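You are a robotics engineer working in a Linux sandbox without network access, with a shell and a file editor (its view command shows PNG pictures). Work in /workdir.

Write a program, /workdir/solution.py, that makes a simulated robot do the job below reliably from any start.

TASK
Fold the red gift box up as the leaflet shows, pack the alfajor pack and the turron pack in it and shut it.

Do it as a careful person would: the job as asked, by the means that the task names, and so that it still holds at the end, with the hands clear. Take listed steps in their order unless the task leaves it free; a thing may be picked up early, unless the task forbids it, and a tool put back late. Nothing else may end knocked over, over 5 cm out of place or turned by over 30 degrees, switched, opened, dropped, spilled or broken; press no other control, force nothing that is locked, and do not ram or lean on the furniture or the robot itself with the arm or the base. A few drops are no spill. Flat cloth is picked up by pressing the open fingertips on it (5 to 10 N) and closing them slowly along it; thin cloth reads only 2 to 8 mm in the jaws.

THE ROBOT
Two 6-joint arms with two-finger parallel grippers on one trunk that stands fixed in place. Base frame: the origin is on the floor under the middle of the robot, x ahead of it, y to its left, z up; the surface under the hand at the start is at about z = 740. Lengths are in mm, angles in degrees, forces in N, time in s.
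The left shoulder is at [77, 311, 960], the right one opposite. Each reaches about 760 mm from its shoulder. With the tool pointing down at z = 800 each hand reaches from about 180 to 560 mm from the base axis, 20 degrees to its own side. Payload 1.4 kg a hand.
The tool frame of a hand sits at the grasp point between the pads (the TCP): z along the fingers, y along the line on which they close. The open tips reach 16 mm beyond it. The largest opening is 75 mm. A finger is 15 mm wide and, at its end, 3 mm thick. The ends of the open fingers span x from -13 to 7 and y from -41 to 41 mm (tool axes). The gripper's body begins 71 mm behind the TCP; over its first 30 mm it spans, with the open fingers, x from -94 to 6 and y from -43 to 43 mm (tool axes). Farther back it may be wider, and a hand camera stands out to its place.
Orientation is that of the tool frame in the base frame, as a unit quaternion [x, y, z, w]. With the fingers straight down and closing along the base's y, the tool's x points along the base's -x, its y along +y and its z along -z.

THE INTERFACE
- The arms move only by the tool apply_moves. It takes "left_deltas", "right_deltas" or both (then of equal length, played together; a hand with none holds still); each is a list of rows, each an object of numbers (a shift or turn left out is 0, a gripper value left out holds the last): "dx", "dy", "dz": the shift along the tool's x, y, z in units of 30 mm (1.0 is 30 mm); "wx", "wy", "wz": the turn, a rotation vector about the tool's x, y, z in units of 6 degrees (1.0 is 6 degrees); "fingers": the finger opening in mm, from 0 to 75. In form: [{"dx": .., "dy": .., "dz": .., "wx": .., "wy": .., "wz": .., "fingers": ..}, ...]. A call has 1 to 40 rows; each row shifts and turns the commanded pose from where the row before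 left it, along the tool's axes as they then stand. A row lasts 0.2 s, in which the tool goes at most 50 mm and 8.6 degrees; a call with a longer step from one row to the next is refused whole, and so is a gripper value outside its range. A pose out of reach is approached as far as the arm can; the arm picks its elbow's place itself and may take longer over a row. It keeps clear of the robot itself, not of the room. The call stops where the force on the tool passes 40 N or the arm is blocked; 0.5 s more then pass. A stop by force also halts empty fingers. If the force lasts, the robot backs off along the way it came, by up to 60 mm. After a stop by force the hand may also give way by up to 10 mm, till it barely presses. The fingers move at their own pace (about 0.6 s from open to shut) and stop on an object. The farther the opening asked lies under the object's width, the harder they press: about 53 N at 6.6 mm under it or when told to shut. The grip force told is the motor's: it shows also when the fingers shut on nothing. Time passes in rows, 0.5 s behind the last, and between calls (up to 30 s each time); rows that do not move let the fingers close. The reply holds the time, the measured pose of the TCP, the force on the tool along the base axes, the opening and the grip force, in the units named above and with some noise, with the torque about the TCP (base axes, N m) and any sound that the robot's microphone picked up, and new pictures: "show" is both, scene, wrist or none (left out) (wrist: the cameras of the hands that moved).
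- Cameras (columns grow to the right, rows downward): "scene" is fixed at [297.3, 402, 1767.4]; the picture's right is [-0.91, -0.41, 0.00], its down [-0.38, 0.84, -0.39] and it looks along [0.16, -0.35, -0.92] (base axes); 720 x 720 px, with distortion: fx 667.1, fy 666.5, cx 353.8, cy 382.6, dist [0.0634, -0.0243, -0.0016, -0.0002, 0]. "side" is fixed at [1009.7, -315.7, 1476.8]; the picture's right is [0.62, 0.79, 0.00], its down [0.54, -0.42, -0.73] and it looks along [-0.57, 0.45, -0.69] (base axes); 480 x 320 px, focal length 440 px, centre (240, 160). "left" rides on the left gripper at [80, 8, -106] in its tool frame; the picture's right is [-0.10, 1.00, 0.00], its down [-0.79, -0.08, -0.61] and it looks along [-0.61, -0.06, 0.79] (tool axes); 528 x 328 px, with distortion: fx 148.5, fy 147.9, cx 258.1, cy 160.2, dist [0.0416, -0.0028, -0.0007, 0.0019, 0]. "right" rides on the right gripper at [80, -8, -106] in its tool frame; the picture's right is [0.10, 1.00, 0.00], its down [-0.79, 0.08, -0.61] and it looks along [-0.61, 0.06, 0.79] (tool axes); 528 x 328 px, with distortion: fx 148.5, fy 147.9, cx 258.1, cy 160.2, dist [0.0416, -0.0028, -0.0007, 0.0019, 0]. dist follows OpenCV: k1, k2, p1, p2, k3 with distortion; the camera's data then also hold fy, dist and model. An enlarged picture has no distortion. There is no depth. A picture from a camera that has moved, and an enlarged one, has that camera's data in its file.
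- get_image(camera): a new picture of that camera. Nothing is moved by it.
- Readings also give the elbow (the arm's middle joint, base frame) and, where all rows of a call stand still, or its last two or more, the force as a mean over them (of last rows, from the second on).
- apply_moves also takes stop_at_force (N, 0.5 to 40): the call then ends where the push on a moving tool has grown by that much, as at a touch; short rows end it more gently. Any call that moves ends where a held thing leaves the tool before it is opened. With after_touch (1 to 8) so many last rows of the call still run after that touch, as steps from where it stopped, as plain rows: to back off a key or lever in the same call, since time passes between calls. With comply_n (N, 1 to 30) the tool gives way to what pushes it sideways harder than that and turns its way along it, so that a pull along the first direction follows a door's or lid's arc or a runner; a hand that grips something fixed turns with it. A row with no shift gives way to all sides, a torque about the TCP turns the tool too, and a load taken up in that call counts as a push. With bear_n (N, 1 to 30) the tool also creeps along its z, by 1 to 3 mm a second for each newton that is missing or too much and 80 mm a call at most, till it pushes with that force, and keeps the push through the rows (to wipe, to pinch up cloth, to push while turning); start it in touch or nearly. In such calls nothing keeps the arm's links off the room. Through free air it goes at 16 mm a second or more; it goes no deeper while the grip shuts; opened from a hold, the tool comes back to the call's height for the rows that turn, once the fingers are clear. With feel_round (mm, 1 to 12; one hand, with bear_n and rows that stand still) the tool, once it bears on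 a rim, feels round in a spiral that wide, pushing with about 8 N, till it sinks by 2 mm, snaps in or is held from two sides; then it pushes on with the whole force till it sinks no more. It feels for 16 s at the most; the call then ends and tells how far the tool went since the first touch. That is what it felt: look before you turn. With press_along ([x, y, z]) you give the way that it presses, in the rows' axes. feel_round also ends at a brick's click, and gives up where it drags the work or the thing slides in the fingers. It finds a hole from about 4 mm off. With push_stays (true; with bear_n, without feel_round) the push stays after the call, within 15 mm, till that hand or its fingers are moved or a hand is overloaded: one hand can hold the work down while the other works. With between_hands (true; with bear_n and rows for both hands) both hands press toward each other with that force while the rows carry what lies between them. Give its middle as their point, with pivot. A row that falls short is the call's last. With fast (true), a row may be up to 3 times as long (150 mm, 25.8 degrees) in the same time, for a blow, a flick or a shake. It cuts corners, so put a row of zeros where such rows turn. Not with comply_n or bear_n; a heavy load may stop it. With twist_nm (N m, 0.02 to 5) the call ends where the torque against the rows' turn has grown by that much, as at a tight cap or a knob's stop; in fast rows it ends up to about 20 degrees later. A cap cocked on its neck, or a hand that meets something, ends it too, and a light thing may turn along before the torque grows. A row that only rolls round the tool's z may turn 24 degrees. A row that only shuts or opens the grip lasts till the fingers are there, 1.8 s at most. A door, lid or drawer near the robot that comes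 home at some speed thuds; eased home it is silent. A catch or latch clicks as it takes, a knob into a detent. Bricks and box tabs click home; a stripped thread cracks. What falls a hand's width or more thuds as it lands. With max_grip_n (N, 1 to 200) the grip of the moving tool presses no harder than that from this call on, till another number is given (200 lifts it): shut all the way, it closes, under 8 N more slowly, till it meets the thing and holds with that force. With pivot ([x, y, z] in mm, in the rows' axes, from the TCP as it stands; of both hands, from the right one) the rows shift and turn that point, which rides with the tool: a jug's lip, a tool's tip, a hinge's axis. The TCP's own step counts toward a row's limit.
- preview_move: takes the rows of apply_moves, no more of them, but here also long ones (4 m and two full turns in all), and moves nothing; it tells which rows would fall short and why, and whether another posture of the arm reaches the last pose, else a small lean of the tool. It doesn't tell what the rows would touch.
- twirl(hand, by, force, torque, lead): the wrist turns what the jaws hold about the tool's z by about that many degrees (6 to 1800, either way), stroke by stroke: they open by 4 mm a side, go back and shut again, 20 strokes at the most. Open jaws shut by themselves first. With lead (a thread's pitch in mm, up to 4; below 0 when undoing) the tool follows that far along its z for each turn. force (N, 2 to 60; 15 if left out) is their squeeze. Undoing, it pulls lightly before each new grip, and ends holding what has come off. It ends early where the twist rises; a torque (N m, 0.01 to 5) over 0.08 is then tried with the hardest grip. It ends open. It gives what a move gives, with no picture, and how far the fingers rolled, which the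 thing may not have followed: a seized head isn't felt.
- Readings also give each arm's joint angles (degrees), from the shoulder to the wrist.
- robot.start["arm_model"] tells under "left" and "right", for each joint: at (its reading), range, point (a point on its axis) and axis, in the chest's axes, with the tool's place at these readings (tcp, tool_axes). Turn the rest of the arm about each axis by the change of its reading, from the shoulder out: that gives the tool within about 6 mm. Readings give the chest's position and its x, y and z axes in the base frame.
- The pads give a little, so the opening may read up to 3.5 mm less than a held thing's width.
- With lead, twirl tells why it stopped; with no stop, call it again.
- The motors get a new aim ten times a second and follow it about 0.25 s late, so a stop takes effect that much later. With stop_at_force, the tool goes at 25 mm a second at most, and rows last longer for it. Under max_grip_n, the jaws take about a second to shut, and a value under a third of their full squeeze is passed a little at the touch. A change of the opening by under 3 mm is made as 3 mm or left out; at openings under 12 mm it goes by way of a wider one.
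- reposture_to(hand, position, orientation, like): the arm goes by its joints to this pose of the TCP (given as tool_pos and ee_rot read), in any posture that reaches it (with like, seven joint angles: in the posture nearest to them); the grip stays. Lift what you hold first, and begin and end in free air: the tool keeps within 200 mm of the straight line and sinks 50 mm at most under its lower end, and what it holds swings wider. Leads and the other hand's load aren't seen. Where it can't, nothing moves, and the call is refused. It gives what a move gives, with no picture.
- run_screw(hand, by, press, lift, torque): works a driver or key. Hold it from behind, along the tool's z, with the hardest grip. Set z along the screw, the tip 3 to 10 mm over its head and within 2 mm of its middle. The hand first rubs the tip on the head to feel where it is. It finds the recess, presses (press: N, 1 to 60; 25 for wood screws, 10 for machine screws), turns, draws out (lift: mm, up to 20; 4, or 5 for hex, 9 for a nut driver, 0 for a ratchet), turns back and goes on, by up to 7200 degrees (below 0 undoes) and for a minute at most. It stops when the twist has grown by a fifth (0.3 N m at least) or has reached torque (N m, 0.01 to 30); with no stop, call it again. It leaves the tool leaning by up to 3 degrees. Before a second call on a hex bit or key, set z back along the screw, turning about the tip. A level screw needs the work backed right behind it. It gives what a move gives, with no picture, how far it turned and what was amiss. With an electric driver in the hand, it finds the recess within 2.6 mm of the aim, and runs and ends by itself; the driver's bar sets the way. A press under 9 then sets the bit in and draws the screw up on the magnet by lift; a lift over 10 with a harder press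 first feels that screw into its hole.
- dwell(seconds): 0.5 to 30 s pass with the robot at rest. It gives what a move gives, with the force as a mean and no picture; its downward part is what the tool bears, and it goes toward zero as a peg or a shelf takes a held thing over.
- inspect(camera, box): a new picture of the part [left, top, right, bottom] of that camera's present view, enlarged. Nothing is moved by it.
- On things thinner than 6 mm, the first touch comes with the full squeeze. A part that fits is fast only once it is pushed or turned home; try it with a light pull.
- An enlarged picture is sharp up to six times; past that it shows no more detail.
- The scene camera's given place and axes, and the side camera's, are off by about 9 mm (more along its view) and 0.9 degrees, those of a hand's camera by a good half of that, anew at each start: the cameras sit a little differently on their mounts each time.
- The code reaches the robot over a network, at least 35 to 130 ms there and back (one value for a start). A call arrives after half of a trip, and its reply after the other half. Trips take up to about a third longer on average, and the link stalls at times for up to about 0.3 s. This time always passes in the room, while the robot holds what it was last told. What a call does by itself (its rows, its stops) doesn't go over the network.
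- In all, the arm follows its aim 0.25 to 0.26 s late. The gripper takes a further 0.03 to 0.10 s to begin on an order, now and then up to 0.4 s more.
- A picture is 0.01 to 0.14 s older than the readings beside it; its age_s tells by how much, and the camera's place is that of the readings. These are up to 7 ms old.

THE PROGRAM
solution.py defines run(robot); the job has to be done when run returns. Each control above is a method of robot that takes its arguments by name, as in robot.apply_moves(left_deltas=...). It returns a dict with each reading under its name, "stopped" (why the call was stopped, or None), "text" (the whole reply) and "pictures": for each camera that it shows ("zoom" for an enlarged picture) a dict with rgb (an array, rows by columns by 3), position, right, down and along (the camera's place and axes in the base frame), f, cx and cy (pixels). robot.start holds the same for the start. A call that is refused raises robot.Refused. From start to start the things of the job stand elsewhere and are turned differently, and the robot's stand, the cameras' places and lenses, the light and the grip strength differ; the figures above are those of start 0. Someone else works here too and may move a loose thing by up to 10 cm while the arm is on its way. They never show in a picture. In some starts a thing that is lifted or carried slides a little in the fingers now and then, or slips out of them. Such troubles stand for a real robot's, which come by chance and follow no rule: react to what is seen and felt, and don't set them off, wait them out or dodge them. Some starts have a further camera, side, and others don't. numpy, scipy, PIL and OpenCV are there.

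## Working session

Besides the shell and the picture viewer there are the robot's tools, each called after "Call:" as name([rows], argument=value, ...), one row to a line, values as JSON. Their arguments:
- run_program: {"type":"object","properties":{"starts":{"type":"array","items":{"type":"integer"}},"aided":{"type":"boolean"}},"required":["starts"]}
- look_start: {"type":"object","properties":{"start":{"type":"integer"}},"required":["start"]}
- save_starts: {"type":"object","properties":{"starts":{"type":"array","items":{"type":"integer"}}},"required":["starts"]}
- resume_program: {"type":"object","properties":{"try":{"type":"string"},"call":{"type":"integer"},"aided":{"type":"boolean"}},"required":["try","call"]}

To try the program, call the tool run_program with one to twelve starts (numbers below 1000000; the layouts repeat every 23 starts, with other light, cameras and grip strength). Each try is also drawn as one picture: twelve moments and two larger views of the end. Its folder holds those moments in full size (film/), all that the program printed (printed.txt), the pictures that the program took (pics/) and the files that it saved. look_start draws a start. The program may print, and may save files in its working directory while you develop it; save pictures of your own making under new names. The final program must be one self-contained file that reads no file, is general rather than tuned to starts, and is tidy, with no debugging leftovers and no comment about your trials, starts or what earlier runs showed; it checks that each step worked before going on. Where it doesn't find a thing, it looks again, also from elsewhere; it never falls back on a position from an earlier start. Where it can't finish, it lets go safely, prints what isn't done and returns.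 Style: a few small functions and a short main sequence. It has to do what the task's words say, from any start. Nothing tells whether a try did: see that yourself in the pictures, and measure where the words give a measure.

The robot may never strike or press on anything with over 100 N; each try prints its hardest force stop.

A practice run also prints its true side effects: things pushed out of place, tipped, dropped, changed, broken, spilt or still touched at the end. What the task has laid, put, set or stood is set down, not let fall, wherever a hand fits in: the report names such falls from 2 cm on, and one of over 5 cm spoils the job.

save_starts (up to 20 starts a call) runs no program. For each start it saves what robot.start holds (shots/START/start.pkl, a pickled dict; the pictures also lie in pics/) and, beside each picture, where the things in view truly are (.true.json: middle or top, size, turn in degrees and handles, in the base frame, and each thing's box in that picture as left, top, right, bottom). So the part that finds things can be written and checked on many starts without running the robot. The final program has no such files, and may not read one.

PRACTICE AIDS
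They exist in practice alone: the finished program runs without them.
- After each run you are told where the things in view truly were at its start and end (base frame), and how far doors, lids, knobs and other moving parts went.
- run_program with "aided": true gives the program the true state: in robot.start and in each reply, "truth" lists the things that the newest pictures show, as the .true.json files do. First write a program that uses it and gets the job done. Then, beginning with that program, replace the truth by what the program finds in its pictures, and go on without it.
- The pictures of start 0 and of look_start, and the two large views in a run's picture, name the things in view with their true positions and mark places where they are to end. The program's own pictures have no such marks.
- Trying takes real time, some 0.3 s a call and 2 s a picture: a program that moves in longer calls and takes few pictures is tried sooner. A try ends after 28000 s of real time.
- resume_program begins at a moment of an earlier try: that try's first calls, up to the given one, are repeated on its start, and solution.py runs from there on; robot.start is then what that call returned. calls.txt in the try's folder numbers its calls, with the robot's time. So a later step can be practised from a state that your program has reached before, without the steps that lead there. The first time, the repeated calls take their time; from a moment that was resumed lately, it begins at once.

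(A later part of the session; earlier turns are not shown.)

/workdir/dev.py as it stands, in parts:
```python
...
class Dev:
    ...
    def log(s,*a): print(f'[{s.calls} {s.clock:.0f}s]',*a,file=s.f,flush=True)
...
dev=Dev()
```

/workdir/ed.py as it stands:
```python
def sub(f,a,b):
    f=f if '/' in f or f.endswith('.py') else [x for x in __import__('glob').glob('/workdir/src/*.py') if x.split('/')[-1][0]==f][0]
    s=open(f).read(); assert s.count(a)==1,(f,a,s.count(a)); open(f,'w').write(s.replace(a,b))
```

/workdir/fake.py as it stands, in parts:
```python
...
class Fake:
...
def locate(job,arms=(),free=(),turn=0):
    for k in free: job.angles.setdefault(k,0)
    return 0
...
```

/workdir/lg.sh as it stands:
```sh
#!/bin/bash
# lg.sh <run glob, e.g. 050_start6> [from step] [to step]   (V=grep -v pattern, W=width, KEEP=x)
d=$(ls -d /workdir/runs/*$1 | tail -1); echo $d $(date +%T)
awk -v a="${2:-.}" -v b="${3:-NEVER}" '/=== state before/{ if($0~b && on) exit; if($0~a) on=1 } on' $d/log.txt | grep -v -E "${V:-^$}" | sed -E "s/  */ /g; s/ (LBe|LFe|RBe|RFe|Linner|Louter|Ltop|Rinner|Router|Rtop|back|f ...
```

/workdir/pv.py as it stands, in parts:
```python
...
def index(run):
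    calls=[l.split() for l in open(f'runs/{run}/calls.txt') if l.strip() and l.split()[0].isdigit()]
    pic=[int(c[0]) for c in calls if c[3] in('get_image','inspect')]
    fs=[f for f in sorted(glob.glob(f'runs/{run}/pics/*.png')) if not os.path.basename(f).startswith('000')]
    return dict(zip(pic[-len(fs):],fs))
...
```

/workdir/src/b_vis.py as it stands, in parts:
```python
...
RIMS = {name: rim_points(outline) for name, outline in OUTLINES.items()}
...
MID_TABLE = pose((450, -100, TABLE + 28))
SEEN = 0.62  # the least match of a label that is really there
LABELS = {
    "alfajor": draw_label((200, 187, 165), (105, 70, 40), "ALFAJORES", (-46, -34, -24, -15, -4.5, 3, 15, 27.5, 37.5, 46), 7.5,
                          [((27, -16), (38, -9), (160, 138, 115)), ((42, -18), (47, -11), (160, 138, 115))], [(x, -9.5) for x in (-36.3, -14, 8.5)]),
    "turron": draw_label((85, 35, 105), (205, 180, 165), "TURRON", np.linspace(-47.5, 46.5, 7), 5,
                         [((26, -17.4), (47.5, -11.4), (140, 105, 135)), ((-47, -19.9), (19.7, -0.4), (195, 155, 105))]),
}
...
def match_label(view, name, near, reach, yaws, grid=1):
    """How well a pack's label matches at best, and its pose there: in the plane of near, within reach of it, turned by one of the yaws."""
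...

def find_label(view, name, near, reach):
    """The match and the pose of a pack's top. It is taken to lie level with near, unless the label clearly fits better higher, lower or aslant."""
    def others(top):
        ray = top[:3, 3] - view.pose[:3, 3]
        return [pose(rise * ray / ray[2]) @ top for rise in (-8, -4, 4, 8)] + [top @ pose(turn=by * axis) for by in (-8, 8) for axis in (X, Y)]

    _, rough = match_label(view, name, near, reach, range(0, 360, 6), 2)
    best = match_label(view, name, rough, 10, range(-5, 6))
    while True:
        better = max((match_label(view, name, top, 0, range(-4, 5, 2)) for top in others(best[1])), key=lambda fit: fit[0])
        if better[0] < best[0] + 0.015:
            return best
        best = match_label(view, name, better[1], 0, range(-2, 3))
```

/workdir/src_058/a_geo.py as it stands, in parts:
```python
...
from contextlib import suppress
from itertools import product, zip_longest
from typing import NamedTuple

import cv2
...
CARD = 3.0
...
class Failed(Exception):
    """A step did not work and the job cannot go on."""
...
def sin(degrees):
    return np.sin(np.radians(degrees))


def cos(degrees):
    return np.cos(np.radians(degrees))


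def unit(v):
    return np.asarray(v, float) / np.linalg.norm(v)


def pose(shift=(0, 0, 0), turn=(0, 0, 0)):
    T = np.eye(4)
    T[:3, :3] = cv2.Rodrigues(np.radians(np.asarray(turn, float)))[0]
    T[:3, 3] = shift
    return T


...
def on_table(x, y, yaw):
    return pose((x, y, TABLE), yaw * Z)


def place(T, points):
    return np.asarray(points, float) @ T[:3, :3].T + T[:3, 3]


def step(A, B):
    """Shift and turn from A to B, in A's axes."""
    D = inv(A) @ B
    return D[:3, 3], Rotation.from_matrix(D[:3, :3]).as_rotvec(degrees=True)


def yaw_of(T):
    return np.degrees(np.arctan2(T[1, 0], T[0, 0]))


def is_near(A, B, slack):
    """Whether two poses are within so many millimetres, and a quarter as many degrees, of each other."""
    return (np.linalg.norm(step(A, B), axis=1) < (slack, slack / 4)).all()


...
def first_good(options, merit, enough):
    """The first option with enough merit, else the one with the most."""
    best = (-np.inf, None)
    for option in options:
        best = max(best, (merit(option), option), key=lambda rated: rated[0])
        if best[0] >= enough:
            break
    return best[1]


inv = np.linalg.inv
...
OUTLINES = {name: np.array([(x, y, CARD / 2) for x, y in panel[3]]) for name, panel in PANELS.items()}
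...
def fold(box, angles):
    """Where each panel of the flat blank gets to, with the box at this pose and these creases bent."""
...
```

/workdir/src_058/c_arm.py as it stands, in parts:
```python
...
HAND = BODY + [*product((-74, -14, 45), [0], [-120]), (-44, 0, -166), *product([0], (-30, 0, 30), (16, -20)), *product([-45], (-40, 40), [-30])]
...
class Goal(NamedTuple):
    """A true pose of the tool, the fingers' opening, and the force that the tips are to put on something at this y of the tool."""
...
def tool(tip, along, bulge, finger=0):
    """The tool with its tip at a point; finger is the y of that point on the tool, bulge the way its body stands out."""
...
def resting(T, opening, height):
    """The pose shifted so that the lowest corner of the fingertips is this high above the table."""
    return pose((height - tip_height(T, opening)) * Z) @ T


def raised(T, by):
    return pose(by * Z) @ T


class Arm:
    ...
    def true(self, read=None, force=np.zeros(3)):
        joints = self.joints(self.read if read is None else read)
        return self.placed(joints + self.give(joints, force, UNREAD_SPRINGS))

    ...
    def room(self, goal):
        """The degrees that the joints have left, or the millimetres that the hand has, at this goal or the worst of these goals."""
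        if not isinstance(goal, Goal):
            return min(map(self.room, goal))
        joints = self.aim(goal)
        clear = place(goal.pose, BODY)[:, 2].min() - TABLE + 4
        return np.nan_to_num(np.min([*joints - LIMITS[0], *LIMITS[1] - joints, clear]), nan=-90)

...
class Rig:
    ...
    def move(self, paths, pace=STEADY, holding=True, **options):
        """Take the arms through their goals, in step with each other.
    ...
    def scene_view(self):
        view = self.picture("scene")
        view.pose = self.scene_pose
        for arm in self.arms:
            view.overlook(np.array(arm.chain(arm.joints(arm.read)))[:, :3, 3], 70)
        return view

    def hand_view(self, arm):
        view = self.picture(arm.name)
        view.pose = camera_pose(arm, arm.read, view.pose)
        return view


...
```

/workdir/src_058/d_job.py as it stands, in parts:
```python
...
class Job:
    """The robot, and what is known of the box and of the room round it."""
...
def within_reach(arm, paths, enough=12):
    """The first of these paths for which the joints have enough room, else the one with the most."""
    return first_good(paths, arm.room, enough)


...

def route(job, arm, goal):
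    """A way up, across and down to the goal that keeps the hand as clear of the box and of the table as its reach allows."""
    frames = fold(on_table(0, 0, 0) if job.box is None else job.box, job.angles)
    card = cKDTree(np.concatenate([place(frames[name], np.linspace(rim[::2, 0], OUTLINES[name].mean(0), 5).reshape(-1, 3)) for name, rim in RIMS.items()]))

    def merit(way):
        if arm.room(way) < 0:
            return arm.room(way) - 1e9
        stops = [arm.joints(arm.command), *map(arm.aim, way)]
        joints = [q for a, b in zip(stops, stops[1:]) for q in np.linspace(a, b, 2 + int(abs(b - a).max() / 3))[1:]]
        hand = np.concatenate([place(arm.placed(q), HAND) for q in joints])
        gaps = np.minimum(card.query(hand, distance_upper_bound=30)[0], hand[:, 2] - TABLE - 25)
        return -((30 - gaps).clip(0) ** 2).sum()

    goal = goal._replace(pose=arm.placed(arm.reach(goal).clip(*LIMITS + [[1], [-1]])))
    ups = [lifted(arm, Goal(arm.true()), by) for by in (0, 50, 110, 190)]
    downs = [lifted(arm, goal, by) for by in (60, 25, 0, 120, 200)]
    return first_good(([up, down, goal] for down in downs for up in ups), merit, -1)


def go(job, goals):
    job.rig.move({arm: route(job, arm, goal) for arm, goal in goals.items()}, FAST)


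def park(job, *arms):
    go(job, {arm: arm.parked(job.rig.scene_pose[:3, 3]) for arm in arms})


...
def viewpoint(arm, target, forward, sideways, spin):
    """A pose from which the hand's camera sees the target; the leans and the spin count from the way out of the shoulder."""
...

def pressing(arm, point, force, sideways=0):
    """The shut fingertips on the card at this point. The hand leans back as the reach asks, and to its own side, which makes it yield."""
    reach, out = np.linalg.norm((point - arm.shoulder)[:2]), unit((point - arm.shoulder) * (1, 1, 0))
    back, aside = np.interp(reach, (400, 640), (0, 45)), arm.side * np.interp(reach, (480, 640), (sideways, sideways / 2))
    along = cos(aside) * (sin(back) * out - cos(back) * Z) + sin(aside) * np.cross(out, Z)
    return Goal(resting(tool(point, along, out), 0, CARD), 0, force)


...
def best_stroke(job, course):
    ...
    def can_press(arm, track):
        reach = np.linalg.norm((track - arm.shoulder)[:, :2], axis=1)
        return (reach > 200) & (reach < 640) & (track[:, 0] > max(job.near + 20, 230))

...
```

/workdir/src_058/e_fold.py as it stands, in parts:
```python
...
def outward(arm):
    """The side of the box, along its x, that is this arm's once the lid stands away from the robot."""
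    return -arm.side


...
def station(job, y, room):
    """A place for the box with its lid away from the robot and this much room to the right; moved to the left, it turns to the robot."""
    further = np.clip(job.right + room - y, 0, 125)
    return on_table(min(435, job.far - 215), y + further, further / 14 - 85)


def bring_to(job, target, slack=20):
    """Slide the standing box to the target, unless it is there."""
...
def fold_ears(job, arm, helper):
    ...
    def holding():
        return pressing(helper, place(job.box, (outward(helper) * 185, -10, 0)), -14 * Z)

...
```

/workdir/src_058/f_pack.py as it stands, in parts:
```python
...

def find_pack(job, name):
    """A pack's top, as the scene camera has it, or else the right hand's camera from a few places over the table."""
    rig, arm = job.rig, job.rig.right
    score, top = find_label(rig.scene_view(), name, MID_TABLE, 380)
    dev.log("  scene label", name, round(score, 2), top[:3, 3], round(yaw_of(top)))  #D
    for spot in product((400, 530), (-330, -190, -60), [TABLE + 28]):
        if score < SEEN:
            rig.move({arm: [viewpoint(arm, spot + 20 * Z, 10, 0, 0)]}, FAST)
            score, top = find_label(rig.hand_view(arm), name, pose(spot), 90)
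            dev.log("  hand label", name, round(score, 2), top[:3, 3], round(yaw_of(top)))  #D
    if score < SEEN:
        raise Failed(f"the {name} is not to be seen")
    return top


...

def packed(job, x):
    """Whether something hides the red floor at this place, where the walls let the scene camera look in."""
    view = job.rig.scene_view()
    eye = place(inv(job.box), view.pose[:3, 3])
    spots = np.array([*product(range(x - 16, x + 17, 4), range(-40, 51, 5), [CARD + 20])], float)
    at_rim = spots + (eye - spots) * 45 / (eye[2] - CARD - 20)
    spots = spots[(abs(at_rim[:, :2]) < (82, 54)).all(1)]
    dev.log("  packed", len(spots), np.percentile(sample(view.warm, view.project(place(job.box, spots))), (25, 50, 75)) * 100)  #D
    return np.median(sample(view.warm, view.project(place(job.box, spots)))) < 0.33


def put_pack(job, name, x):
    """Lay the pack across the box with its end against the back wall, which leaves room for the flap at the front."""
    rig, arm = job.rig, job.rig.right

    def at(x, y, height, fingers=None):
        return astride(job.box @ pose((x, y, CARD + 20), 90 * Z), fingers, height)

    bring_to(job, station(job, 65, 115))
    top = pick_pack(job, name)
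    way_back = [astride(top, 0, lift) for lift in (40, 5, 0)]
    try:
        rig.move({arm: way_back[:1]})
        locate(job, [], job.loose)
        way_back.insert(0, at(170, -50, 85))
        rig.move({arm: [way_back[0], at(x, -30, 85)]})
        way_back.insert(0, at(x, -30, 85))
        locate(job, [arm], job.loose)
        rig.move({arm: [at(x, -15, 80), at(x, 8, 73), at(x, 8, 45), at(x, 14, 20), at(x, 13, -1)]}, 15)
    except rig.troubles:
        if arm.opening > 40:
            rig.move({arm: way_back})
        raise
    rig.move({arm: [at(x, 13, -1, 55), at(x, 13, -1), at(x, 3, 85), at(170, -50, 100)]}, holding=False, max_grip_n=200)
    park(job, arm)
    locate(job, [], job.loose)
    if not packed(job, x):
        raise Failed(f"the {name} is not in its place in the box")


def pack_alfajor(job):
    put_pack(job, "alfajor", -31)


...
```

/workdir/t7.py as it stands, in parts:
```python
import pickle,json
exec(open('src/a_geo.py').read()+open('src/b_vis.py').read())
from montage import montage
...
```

```bash
cd /workdir; cp -r src src_058b; python3 - <<'E'
exec(open('/workdir/ed.py').read())
s=open('src/b_vis.py').read()
s=s[:s.index('def find_label(')]+'''def find_label(view, name, near, reach):
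    """The match and the pose of a pack's top, at any turn, in the plane of near."""
    _, rough = match_label(view, name, near, reach, range(0, 360, 6), 2)
    return match_label(view, name, rough, 10, range(-5, 6))


def settle_label(view, name, near, reach):
    """The same from close by, where it shows if the pack lies higher, lower or aslant."""
    score, top = find_label(view, name, near, reach)
    while True:
        ray = top[:3, 3] - view.pose[:3, 3]
        others = [pose(rise * ray / ray[2]) @ top for rise in (-8, -4, 4, 8)] + [top @ pose(turn=by * axis) for by in (-8, 8) for axis in (X, Y)]
        better, other = max((match_label(view, name, near, 0, range(-4, 5, 2)) for near in others), key=itemgetter(0))
        if better < score + 0.015:
            return score, top
        score, top = match_label(view, name, other, 0, range(-2, 3))
'''
open('src/b_vis.py','w').write(s)
sub('a','from itertools import product, zip_longest\n','from itertools import product, zip_longest\nfrom operator import itemgetter\n')
sub('a','key=lambda rated: rated[0])','key=itemgetter(0))')
sub('d','''def route(job, arm, goal):
    """A way up, across and down to the goal that keeps the hand as clear of the box and of the table as its reach allows."""
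    frames = fold(on_table(0, 0, 0) if job.box is None else job.box, job.angles)
    card = cKDTree(np.concatenate([place(frames[name], np.linspace(rim[::2, 0], OUTLINES[name].mean(0), 5).reshape(-1, 3)) for name, rim in RIMS.items()]))

    def merit(way):
        if arm.room(way) < 0:
            return arm.room(way) - 1e9
''','''def card_points(job):
    frames = fold(on_table(0, 0, 0) if job.box is None else job.box, job.angles)
    return np.concatenate([place(frames[name], np.linspace(rim[::2, 0], OUTLINES[name].mean(0), 5).reshape(-1, 3)) for name, rim in RIMS.items()])


def route(job, arm, goal):
    """A way up, across and down to the goal that keeps the hand as clear of the box and of the table as its reach allows."""
    card = cKDTree(card_points(job))

    def merit(way):
        if arm.room(way) < 0 or arm.room(way[:2]) < 3:
            return arm.room(way[:2]) - 1e9
''')
sub('d','''def pressing(arm, point, force, sideways=0):
    """The shut fingertips on the card''','''def pressing(arm, point, force, sideways=0, fingers=0):
    """The fingertips on the card''')
sub('d','return Goal(resting(tool(point, along, out), 0, CARD), 0, force)','return Goal(resting(tool(point, along, out), fingers, CARD), fingers, force)')
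sub('d','(reach > 200)','(reach > 245)')
sub('e','pressing(helper, place(job.box, (outward(helper) * 185, -10, 0)), -14 * Z)','pressing(helper, place(job.box, (outward(helper) * 194, -5, 0)), -20 * Z, 0, 50)')
sub('z','tries=3','tries=4')
s=open('src/f_pack.py').read()
a=s.index('def find_pack('); b=s.index('def packed('); c=s.index('def put_pack('); d=s.index('def pack_alfajor')
s=s[:a]+'''PACK_TOP = [*product(range(-52, 53, 8), range(-24, 25, 8), [0])]
NUDGES = [(0, 0, 0)] + [(far * cos(way), far * sin(way), 0) for far in (25, 45) for way in (90, 270, 45, 135, 225, 315, 0, 180)]


def in_box(job, top):
    return (abs(place(inv(job.box), top[:3, 3])[:2]) < (90, 57)).all()


def overlooking(job, spot):
    """A pose from which the right hand's camera sees a spot in the box or on the table."""
    if in_box(job, spot):
        return Goal(job.box @ tool((0, -8, 113), (-sin(20), 0, -cos(20)), -X), 0)
    return viewpoint(job.rig.right, spot[:3, 3] + 48 * Z, 10, 0, 0)


def find_pack(job, name):
    """A pack's top, as the scene camera has it, or else the right hand's camera from over the box and from places over the table."""
    rig, arm = job.rig, job.rig.right
    score, top = find_label(rig.scene_view(), name, MID_TABLE, 380)
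    dev.log("  scene label", name, round(score, 2), top[:3, 3], round(yaw_of(top)))  #D
    for spot in [job.box] + [on_table(x, y, 0) for y in (-90, -210, -330) for x in (500, 390)]:
        if score < SEEN:
            go(job, {arm: overlooking(job, spot)})
            view = rig.hand_view(arm)
            score, top = max((settle_label(view, name, raised(spot, height), 160) for height in (23, 35, 47)), key=itemgetter(0))
            dev.log("  hand label", name, round(score, 2), top[:3, 3], round(yaw_of(top)), np.degrees(top[2, :2]))  #D
    if score < SEEN:
        raise Failed(f"the {name} is not to be seen")
    return top


def astride(top, fingers, lift=0, ahead=0):
    """The fingers on both sides of a pack whose top has this pose, pointing down and along its x."""
    return Goal(top @ tool((ahead - 2, 0, lift - 14.5), (sin(38), 0, -cos(38)), X), fingers)


def grip_room(job, top, others=()):
    """The room that the right arm's joints have, or that its hand has beside the box and other packs, when it takes a pack."""
    things = cKDTree(np.concatenate([card_points(job), *(place(other, PACK_TOP) for other in others)]))
    gap = things.query(place(astride(top, 72).pose, HAND))[0].min()
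    return min(job.rig.right.room([astride(top, 72), astride(top, 72, 65, 5)]) + 5, gap - 14)


def nudge(job, top, target):
    """Slide a pack under the shut fingertips."""
    drag = 4.5 * unit((target - top)[:3, 3])
    job.rig.move({job.rig.right: [astride(top, 0, 50), astride(top, 0, 20), astride(top, 0, 18)._replace(force=-8 * Z),
                                  astride(target, 0, 18)._replace(force=drag - 8 * Z), astride(target, 0, 22), astride(target, 0, 60)]}, 12)


def grasp(job, top, fingers):
    """Go down on both sides of a pack and grip it. Returns whether it is held; if it is not, the hand has risen again."""
    rig, arm = job.rig, job.rig.right
    go(job, {arm: astride(top, fingers, 65)})
    rig.move({arm: [astride(top, fingers, lift) for lift in (30, 0, 0)]})
    high = place(inv(top) @ arm.true(force=arm.force), 16 * Z)[2] + 14.5
    if high < 10:
        rig.move({arm: [astride(top, 0, max(high, 0))]}, max_grip_n=20)
    if not 43 < arm.opening < 52:
        rig.move({arm: [astride(top, fingers, lift) for lift in (high, 65)]}, holding=False, max_grip_n=200)
    return 43 < arm.opening < 52


def pick_pack(job, name):
    """Grip a pack where a close look has it, after sliding it clear if the fingers have no room there; returns its top."""
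    rig, arm = job.rig, job.rig.right
    top = find_pack(job, name)
    for lift in (65, 80, 65, 90, 55, 80, 65):
        top = max((top, top @ pose(turn=180 * Z)), key=lambda way: grip_room(job, way))
        boxed = in_box(job, top)
        go(job, {arm: overlooking(job, top) if boxed else within_reach(arm, (astride(top, 72, lift, ahead) for ahead in (-10, 5, 20)), 3)})
        view = rig.hand_view(arm)
        score, seen = settle_label(view, name, top, 110)
        dev.log("  close label", name, round(score, 2), seen[:3, 3], round(yaw_of(seen)), np.degrees(seen[2, :2]))  #D
        if score < SEEN:
            park(job, arm)
            top = find_pack(job, name)
            continue
        top, before = seen @ pose(turn=180 * Z * (seen[:3, 0] @ top[:3, 0] < 0)), top
        others = [other for match, other in (find_label(view, label, top, 110) for label in LABELS if label != name) if match > SEEN - 0.1]
        free = first_good((top @ pose(by) for by in NUDGES), lambda way: grip_room(job, way, others), 0)
        dev.log("  room", round(grip_room(job, top, others), 1), len(others), (free - top)[:2, 3])  #D
        if np.linalg.norm(step(before, top), axis=1).max() > 20:
            continue
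        if not boxed and not is_near(top, free, 1):
            nudge(job, top, free)
            top = free
        elif grasp(job, top, 58 if boxed else 72):
            return top
    raise Failed(f"the {name} cannot be gripped")


'''+s[b:c]+'''def put_pack(job, name, x):
    """Lay the pack across the box with its end against the back wall, which leaves room for the flap at the front."""
    rig, arm = job.rig, job.rig.right

    def at(x, y, height, fingers=None):
        return astride(job.box @ pose((x, y, CARD + 20), 90 * Z), fingers, height)

    bring_to(job, station(job, 65, 115))
    top = pick_pack(job, name)
    way_back = [astride(top, 0, lift) for lift in (40, 5, 0)]
    try:
        rig.move({arm: way_back[:1]})
        locate(job, [], job.loose)
        if not in_box(job, top):
            way_back.insert(0, at(170, -15, 85))
            rig.move({arm: [way_back[0], at(x, -5, 85)]})
            way_back.insert(0, at(x, -5, 85))
            locate(job, [arm], job.loose)
            rig.move({arm: [at(x, 0, 80), at(x, 8, 73)]}, 15)
        rig.move({arm: [at(x, 8, 45), at(x, 14, 20), at(x, 13, -1)]}, 15)
    except rig.troubles:
        if arm.opening > 43:
            rig.move({arm: way_back})
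        raise
    rig.move({arm: [at(x, 13, -1, 55), at(x, 13, -1), at(x, 3, 85), at(170, -50, 100)]}, holding=False, max_grip_n=200)
    park(job, arm)
    locate(job, [], job.loose)
    if not packed(job, x):
        raise Failed(f"the {name} is not in its place in the box")


'''+s[d:]
open('src/f_pack.py','w').write(s)
E
cat fake.py t28.py
```

```text
# offline dry run: ideal robot; per call: joint room, wrist x, wrist gap, gripper gap, lowest body point, panels touched
exec(open('load.py').read())
from scipy.spatial import cKDTree
def _box(x0,x1,y0,y1,z0,z1,d=5):
    g=np.stack(np.meshgrid(*[np.linspace(a,b,max(2,int(abs(b-a)/d)+1)) for a,b in((x0,x1),(y0,y1),(z0,z1))],indexing='ij'),-1)
    m=np.ones(g.shape[:3],bool); m[1:-1,1:-1,1:-1]=False; return g[m]
_BODY=np.concatenate([_box(-95,7,-47,47,-86,-60),_box(75,101,-21,21,-134,-106),_box(-14,75,-4,4,-128,-120),
    np.array([(-44+30*cos(a),30*sin(a),z) for a in range(0,360,12) for z in range(-170,-86,6)])])
_ZS=np.arange(16,-60,-3.)
_FING=np.array([(x,y,z) for z in _ZS for x in np.linspace(np.interp(-z,(-16,35,50),(-5,-50,-95)),7,int(4+(16-z)/4)) for y in(0,np.interp(-z,(-16,10,50),(2.5,7.5,27)))])
def gripper_points(w):
    F=_FING.copy(); F[:,1]=np.minimum(47,F[:,1]+w/2); return np.concatenate([F,F*(1,-1,1),_BODY])
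_SPH=np.array([(cos(a)*cos(b),sin(a)*cos(b),sin(b)) for a in range(0,360,15) for b in range(-75,76,15)])
class Fake:
    class Refused(Exception): pass
    def __init__(s):
        s.T={}; s.w={'left':75,'right':75}; s.track=[]; s.t=0; s.n=0
        for h,sd in(('left',1),('right',-1)): s.T[h]=Arm(h,sd).parked(np.array([300,0,1800.])).pose
        s.start=s.reply()
    def reply(s):
        r=dict(text='click' if s.low() else '',stopped=None,clock=s.t)
        for h in s.T:
            r[h+'_tool_pos']=s.T[h][:3,3]; r[h+'_ee_rot']=Rotation.from_matrix(s.T[h][:3,:3]).as_quat(); r[h+'_contact_force']=[0,0,10]; r[h+'_gripper_width']=max(s.w[h],s.held); r[h+'_grasp_force']=0
        return r
    held=2
    def low(s): return any(place(T,(1,0,16))[2]<757 for T in s.T.values())
    def apply_moves(s,fast=False,**kw):
        import inspect
        rows={h:kw[h+'_deltas'] for h in s.T if h+'_deltas' in kw}; s.n+=1
        who='/'.join(f.function for f in inspect.stack()[2:5][::-1] if f.function not in('trial','<module>'))+':'+''.join(h[0] for h in rows)
        for i in range(len(next(iter(rows.values())))):
            for h,R in rows.items():
                g=lambda *k: np.array([R[i].get(a,0) for a in k]); d,t=g('dx','dy','dz')*30,g('wx','wy','wz')*6
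                assert np.linalg.norm(d)<(150 if fast else 50) and np.linalg.norm(t)<(25.8 if fast else 8.6),(d,t)
                T0=s.T[h]; s.T[h]=s.T[h]@pose(d,t); s.w[h]=R[i].get('fingers',s.w[h]) if kw.get("max_grip_n",200)>15 or kw.get("max_grip_n")==3 else max(R[i].get('fingers',s.w[h]),s.hold(h))
            s.t+=.2; s.track.append((s.n,who,dict(s.T),dict(s.w),s.job.box,dict(s.job.angles)))
        s.t+=.5; return s.reply()
    def hold(s,h): return min(s.w[h],66)
    def dwell(s,seconds): s.t+=seconds; return s.reply()
def locate(job,arms=(),free=(),turn=0):
    for k in free: job.angles.setdefault(k,0)
    return 0
def side_look(job): go(job,{job.rig.right: Goal(job.box @ tool((190, 0, 110), (-cos(28), 0.3, -sin(28)), Z), 75)})
_init=Rig.__init__
def _i(s,r): _init(s,r); s.scene_pose=pose((300,0,1800))
Rig.__init__=_i
dev.log=lambda *a:None
_press=press
def press(job,goals,height=CARD):
    job.rig.move({arm: [Goal(raised(goal.pose, 6), goal.fingers)] for arm, goal in goals.items()})
    job.rig.move({arm: [Goal(goal.pose), Goal(goal.pose,goal.fingers)] for arm, goal in goals.items()}, 10)
    assert all(a.room(g)>0 for a,g in goals.items())
def touched(P,box,angles):
    out=set()
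    for name,F in fold(box,angles).items():
        if name is None: continue
        q=place(inv(F),P); q=q[abs(q[:,2]-1.5)<3]; c=OUTLINES[name][:,:2].astype(np.float32)
        q=q[(q[:,:2]>c.min(0)).all(1)&(q[:,:2]<c.max(0)).all(1)]
        if any(cv2.pointPolygonTest(c,(float(x),float(y)),False)>0 for x,y,_ in q): out.add(''.join(w[0] for w in name.split()[:-1]).upper()+name.split()[-1])
    return out
def report(job,verbose=False):
    F=job.rig.robot; out={}; hits={}; names={}; last=None
    for n,who,T1,w,box,angles in F.track:
      for k in((.33,.67,1) if verbose and last else(1,)):
        T={h:last[h]@pose(*[k*v for v in step(last[h],T1[h])]) if last else T1[h] for h in T1}
        W={};G={};A={}
        for a in job.rig.arms:
            q=a.joints(T[a.name]); fr=a.chain(q); W[a.name]=np.linspace(fr[3][:3,3],fr[4][:3,3],5); G[a.name]=place(T[a.name],gripper_points(w[a.name]))
            A[a.name]=(np.concatenate([W[a.name][::2],np.linspace(fr[2][:3,3],fr[3][:3,3],6)])[:,None]+42*_SPH).reshape(-1,3)
        row=[min(np.minimum(a.joints(T[a.name])-LIMITS[0],LIMITS[1]-a.joints(T[a.name])).min() for a in job.rig.arms),
             min(W[h][-1,0] for h in W),min(G[h][G[h][:,2]<930][:,0].min(initial=300) for h in W),np.linalg.norm(W['left'][:,None]-W['right'][None],axis=2).min(),
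             min(99,cKDTree(np.r_[G['left'][::3],A['left']]).query(np.r_[G['right'][::3],A['right']],distance_upper_bound=99)[0].min()),min(G[h][2*len(_FING):,2].min() for h in W)-TABLE]
        out[n]=np.minimum(out.get(n,1e9),row); names[n]=who
        if verbose:
            for h in W:
                if h[0] in who.split(':')[1]: hits.setdefault(n,set()).update(h[0]+'.'+x for x in touched(np.r_[G[h][np.r_[_FING[:,2],_FING[:,2],_BODY[:,2]]<0],A[h]],box,angles))
      last=T1
    if verbose:
        for n,r in out.items():
            if verbose>1 or hits.get(n) or (r<(8,200,145,150,12,8)).any(): print('   ',n,names[n],r.round().astype(int),*sorted(hits.get(n,())))
    if not out: return ''
    A=np.array(list(out.values())); return f'{A.min(0).round().astype(int)} at {np.array(list(out))[A.argmin(0)]} t={F.t:.0f}'
def trial(box,angles,*steps,verbose=False,room=None):
    job=Job(Fake()); job.rig.robot.job=job; job.fail=''; job.box=box; job.angles=dict(angles); job.near,job.far,job.right=room or (box[0,3]-125,box[0,3]+245,box[1,3]-165)
    try:
        for s in steps: s(job)
    except Failed as e: job.fail=f'FAILED {s.__name__} {e}'
    job.rep=report(job,verbose>0 and verbose)
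    if verbose>=0: print(box[:2,3],job.right,job.rep,job.fail)
    return job
def bear_down(job,paths):
    job.rig.move({arm:[g._replace(force=0*g.force) for g in p] for arm,p in paths.items()})
    assert all(a.room(g)>0 for a,g in paths.items()); return True
exec(open('fake.py').read())
import sys,os
from multiprocessing import Pool
ROOM={0:(260,760,-128),1:(192,690,-180),2:(296,740,-66),3:(236,724,-24),4:(284,720,10),5:(224,688,-120),6:(272,752,-252),7:(348,868,-152),8:(296,756,-216),9:(268,760,-110),10:(236,724,-54),11:(176,664,-112),12:(292,712,-124),13:(168,652,-197),14:(240,672,-136),15:(244,700,29),16:(304,780,-152),17:(188,655,-174),18:(280,736,-148),19:(236,696,-170),20:(244,744,-192),21:(336,792,-64),22:(152,620,-144)}
if not os.path.exists('packs.pkl'):
    P={}
    for n in range(23):
        st=pickle.load(open(f'shots/{n}/start.pkl','rb')); v=View(st['pictures']['scene']); box,v.pose=find_blank(v)
        P[n]=box,{k:find_label(v,k,pose((450,-100,TABLE+28)),380) for k in LABELS}
    pickle.dump(P,open('packs.pkl','wb'))
P=pickle.load(open('packs.pkl','rb'))
class V: pass
Rig.scene_view=lambda s:None; Rig.hand_view=lambda s,a:None
packed=lambda *a:True
STEPS=eval(sys.argv[2]) if len(sys.argv)>2 else (loosen_front,loosen_flap,raise_back_wall,raise_front_wall,fold_left_ears,fold_right_ears,close_right_side,close_left_side,pack_alfajor,pack_turron,fold_flap,fold_wings,lead_wings_in,shut_lid)
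Fake.hold=lambda s,h: 48 if s.pack else 30 if s.lid else min(s.w[h],66)
def f(n):
    global find_label
    box,packs=P[n]
    good=[p for s,p in packs.values() if s>0.6] or [pose((430,-200,768),30*Z)]
    def find_label(view,name,near,reach): return 1,(packs[name][1] if packs[name][0]>0.6 else good[0])
    job=Job(Fake()); F=job.rig.robot; F.job=job; job.box=box; job.near,job.far,job.right=ROOM[n]; out=[]
    for s in STEPS:
        F.track=[]; F.pack='pack' in s.__name__; F.lid=s is shut_lid; F.held=48 if F.pack else 2
        try: s(job)
        except Failed as e: out.append(f'FAILED {s.__name__} {e}'); break
        r=report(job); v=np.array(r[1:r.index(']')].split(),int) if r else np.full(6,999)
        if (v<(5,215,150,145,12,-9)).any(): out.append(f'{s.__name__} {r[:r.index(" at")]}')
    return f'{n} t={F.t:.0f} '+'; '.join(out)
with Pool(2) as p: print('\n'.join(p.map(f,eval(sys.argv[1]))))
```

```bash
cd /workdir; python3 - <<'E'
exec(open('/workdir/ed.py').read())
sub('d','''        if arm.room(way) < 0 or arm.room(way[:2]) < 3:
            return arm.room(way[:2]) - 1e9
''','''        if arm.room(way) < 0:
            return arm.room(way) - 1e9
''')
sub('d','return -((30 - gaps).clip(0) ** 2).sum()','return -((30 - gaps).clip(0) ** 2).sum() - 300 * max(0, 3 - arm.room(way[:2]))')
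sub('f','''    go(job, {arm: astride(top, fingers, 65)})
    rig.move({arm: [astride(top, fingers, lift) for lift in (30, 0, 0)]})''','''    if in_box(job, top):
        go(job, {arm: astride(top, fingers, 65)})
    rig.move({arm: [astride(top, fingers, lift) for lift in (30, 0, 0)]})''')
sub('t28.py','''    job=Job(Fake())''','''    global settle_label,nudge
    settle_label=find_label
    def nudge(job,top,free): out.append(f'NUDGE {grip_room(job,top):.0f} {(free-top)[:2,3]}'); packs.update({k:(s,free if is_near(p,top,5) or is_near(p@pose(turn=180*Z),top,5) else p) for k,(s,p) in packs.items()})
    job=Job(Fake())''')
E
export OMP_NUM_THREADS=1; time python3 t28.py "range(23)"
```

```text
0 t=391 raise_front_wall [  6 246 228 174  11  30]; fold_left_ears [  6 168 221 350  99  27]
1 t=415 raise_front_wall [  6 246 234 173  10  30]; fold_left_ears [  6 168 227 350  99  27]
2 t=418 raise_front_wall [  6 246 250 173  11  30]; fold_left_ears [  6 168 184 358  99  27]
3 t=403 loosen_front [  6 168 223 474  99  11]; raise_front_wall [  6 246 229 174  11  30]; fold_left_ears [  6 168 210 366  99  27]; close_right_side [  6 205 226 251  40  20]
4 t=395 raise_front_wall [  6 246 238 174  11  30]; fold_left_ears [  5 168 166 374  99  27]; fold_wings [  0 261 278 150  58  71]
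5 t=410 loosen_front [  6 205 236 325  99   5]; raise_front_wall [  6 246 229 174  11  30]; fold_left_ears [  6 168 223 350  99  27]
6 t=415 raise_front_wall [  6 246 226 175  11  30]; fold_left_ears [  6 168 219 350  99  27]
7 t=392 raise_front_wall [  6 246 300 172  10  30]; fold_left_ears [  6 168 246 350  99  27]; pack_alfajor [  4 205 226 457  99  40]
8 t=396 raise_front_wall [  6 246 250 173  11  30]; fold_left_ears [  6 168 235 350  99  27]
9 t=405 raise_front_wall [  6 246 229 174  11  30]; fold_left_ears [  6 168 180 351  99  27]
10 t=394 loosen_front [  6 205 181 567  99   7]; raise_front_wall [  6 246 229 174  11  30]; fold_left_ears [  6 168 174 360  99  27]
11 t=409 raise_front_wall [  6 246 226 175  11  30]; fold_left_ears [  4 168 202 350  99  27]
12 t=404 raise_front_wall [  6 246 246 173  11  30]; fold_left_ears [  6 168 232 350  99  27]
13 t=401 raise_front_wall [  6 246 229 174  11  30]; fold_left_ears [  6 168 223 350  99  27]
14 t=411 loosen_front [  4 205 214 364  99   8]; raise_front_wall [  6 246 226 175  11  30]; fold_left_ears [  6 168 219 350  99  27]
15 t=408 raise_front_wall [  6 246 229 174  11  30]; fold_left_ears [  5 168 166 374  99  27]; fold_wings [  0 261 275 150  58  71]
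16 t=408 raise_front_wall [  6 246 258 173  11  30]; fold_left_ears [  6 168 239 350  99  27]
17 t=398 loosen_front [  6 205 236 491  99   5]; raise_front_wall [  6 246 229 174  11  30]; fold_left_ears [  6 168 223 350  99  27]
18 t=408 raise_front_wall [  6 246 231 174  11  30]; fold_left_ears [  6 168 222 350  99  27]
19 t=406 loosen_front [  6 168 236 348  99   5]; raise_front_wall [  6 246 229 174  11  30]; fold_left_ears [  6 168 223 350  99  27]
20 t=414 raise_front_wall [  6 246 229 174  11  30]; fold_left_ears [  6 168 223 350  99  27]
21 t=405 raise_front_wall [  6 246 290 173  10  30]; fold_left_ears [  6 168 163 358  99  27]
22 t=399 raise_front_wall [  6 246 204 174  11  30]; fold_left_ears [  6 168 184 345  99  27]; close_right_side [  8 168 200 251  39  20]
real	2m43.129s
user	5m8.696s
sys	0m0.445s
```

```bash
cd /workdir; ./lg.sh 058_start102 loosen_front loosen_flap | sed -n '/^\[6[2-9]/,$p' | head -75
```

```text
[62 82s] L tip [296.8 345.2 745.5] off [0.7 -1. 1. ] F [-0.4 0.7 5.3] w 0.0
[62 82s] R tip [452.1 26.9 745.4] off [-1.7 -1.2 -0.5] F [-0.3 0.1 0.2] w 0.0
[63 83s] L tip [297.4 345.5 745.2] off [1.3 -0.6 0.6] F [-0.6 2.8 7.6] w 0.0
[63 83s] R tip [451.7 27.3 745. ] off [-2.1 -0.7 -0.9] F [0.3 -0.9 4.1] w 0.0
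[64 84s] L tip [298.2 346.7 743.8] off [2.1 0.5 -0.8] F [1.2 2.6 7.2] w 0.0
[64 84s] R tip [451.3 27.4 744.9] off [-2.5 -0.6 -1. ] F [-0.8 -1.8 7.4] w 0.0
[65 85s] L tip [297.8 346.6 744.2] off [1.7 0.5 -0.3] F [-0.5 3.1 11.1] w 0.0
[65 85s] R tip [452.2 27.9 747. ] off [-1.6 -0.1 1.1] F [1.3 -2. 11.6] w 0.0
[65 85s] drop [-2.4, -4.0] [True, True, True]
[66 86s] L tip [349.7 368.3 744.9] off [-3.9 -1.8 0.4] F [-4.5 0.2 9.4] w 0.0
[66 86s] R tip [416.2 23. 746.1] off [0.9 2.6 0.6] F [4.3 -0.3 12.8] w 0.0
[67 88s] L tip [350.5 369.1 809.7] off [-0.3 -0.1 -3.6] F [0.3 1.2 -0.3] w 0.0
[67 88s] R tip [411.6 20.3 809.8] off [-2.1 -1.1 -2. ] F [2.2 0.3 -0.5] w 0.0
[68 88s] scene fit [401.4 108.2] 14.3 [266, 266] {}
[69 91s] R tip [231.6 -485.1 959.5] off [1.1 -2.2 -0.5] F [0.5 -1.1 0.2] w 0.0
[70 94s] L tip [401.6 11.5 768. ] off [0.4 3.7 -4. ] F [-1. 1.6 0.4] w 74.7
[71 94s] scene fit [401.3 108.2] 14.3 [244, 244] {}
[72 94s] hand fit [403.1 107.8] 14.5 79 {}
[73 96s] L tip [406.1 5.4 744.3] off [2.8 -2.1 2.4] F [2. 0.3 4.9] w 74.7
[74 97s] L tip [406.6 4.1 745.1] off [3.3 -3.4 3.2] F [2.3 -1.4 15. ] w 74.7
[75 98s] L tip [405.5 4.9 741.1] off [2.2 -2.6 -0.9] F [0.1 1.8 19. ] w 74.7
[76 99s] L tip [406.1 4.6 742.5] off [2.8 -2.9 0.6] F [0.4 1.5 25.7] w 74.7
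[76 99s] drop [0.8] [True, True, True]
[77 100s] !! stopped in row 2 (left hand): the force on the tool passed its limit at 40 N (the readings are from after the stop); the commanded pose is now the measured one
[77 100s] L tip [403.4 6.7 741. ] off [1.7 -7.2 -5.2] F [0.1 0.1 3.6] w 71.8
[77 100s] FAILED loosen_front a move was cut short: stopped in row 2 (left hand): the force on the tool passed its limit at 40 N (the readings are from after the stop); the commanded pose is now the measured one
[78 100s] L tip [403.4 7.6 741.5] off [0.3 0.7 1.2] F [0.4 0.5 5.5] w 74.7
[78 100s] R tip [230.2 -484.3 958.5] off [-0.1 -0.1 0. ] F [-0.6 -0.4 0. ] w 15.2
[79 102s] L tip [405.6 5.6 795.1] off [1.5 -0.3 -5.3] F [-0.1 0.1 -0.7] w 74.7
[80 104s] L tip [233.3 484.4 957. ] off [2.8 1.6 -3. ] F [0.5 1.5 0. ] w 74.7
[81 105s] R tip [230.5 -483.5 988.4] off [0.1 0.8 -0. ] F [-0.7 1.5 -0.8] w 15.2
[82 106s] R tip [231.3 -481.9 960.5] off [0.8 0.9 0.5] F [-0.2 0.2 0.3] w 15.2
[83 106s] scene fit [400.8 108.1] 14.3 [285, 285] {}
[84 106s] scene fit [400.8 108.1] 14.3 [284, 284] {}
[85 109s] R tip [229.7 -483.7 961.2] off [-0.8 -0.8 1.2] F [-0.1 -0.6 0.9] w 15.2
[86 112s] L tip [396.1 6.1 769.2] off [-4.6 -1.6 -2.8] F [-1.1 1.5 -1.1] w 74.7
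[87 112s] scene fit [400.9 108. ] 14.3 [244, 244] {}
[88 112s] hand fit [399.6 106.9] 14.3 77 {}
[89 114s] L tip [397.4 5.9 741.9] off [-1.9 -0.7 -0.1] F [-0.7 0. -0.3] w 74.7
[90 115s] L tip [397.6 4.6 741.1] off [-1.7 -2. -0.9] F [1.2 0.4 7.3] w 74.7
[91 116s] L tip [399.4 2.9 743.5] off [0.1 -3.7 1.6] F [2.6 -1.5 21. ] w 74.7
[92 117s] L tip [398.3 4. 741. ] off [-1.1 -2.6 -1. ] F [0.7 1.1 20.7] w 74.7
[92 117s] drop [0.5] [True, True, True]
[93 119s] L tip [398.5 9.9 746.5] off [0.8 -3.1 0.2] F [1.7 -0.7 23.5] w 62.9
[94 123s] L tip [389.5 24.9 768.8] off [-4.8 -1.5 -0.7] F [-0.9 2. 25.3] w 61.0
[95 123s] truth ([381.0, 116.0, 741.0], 14.0, 0) front=54
[96 125s] L tip [387.5 24.1 838.8] off [-2. -0.8 -0. ] F [0.1 0.3 0.1] w 75.1
```

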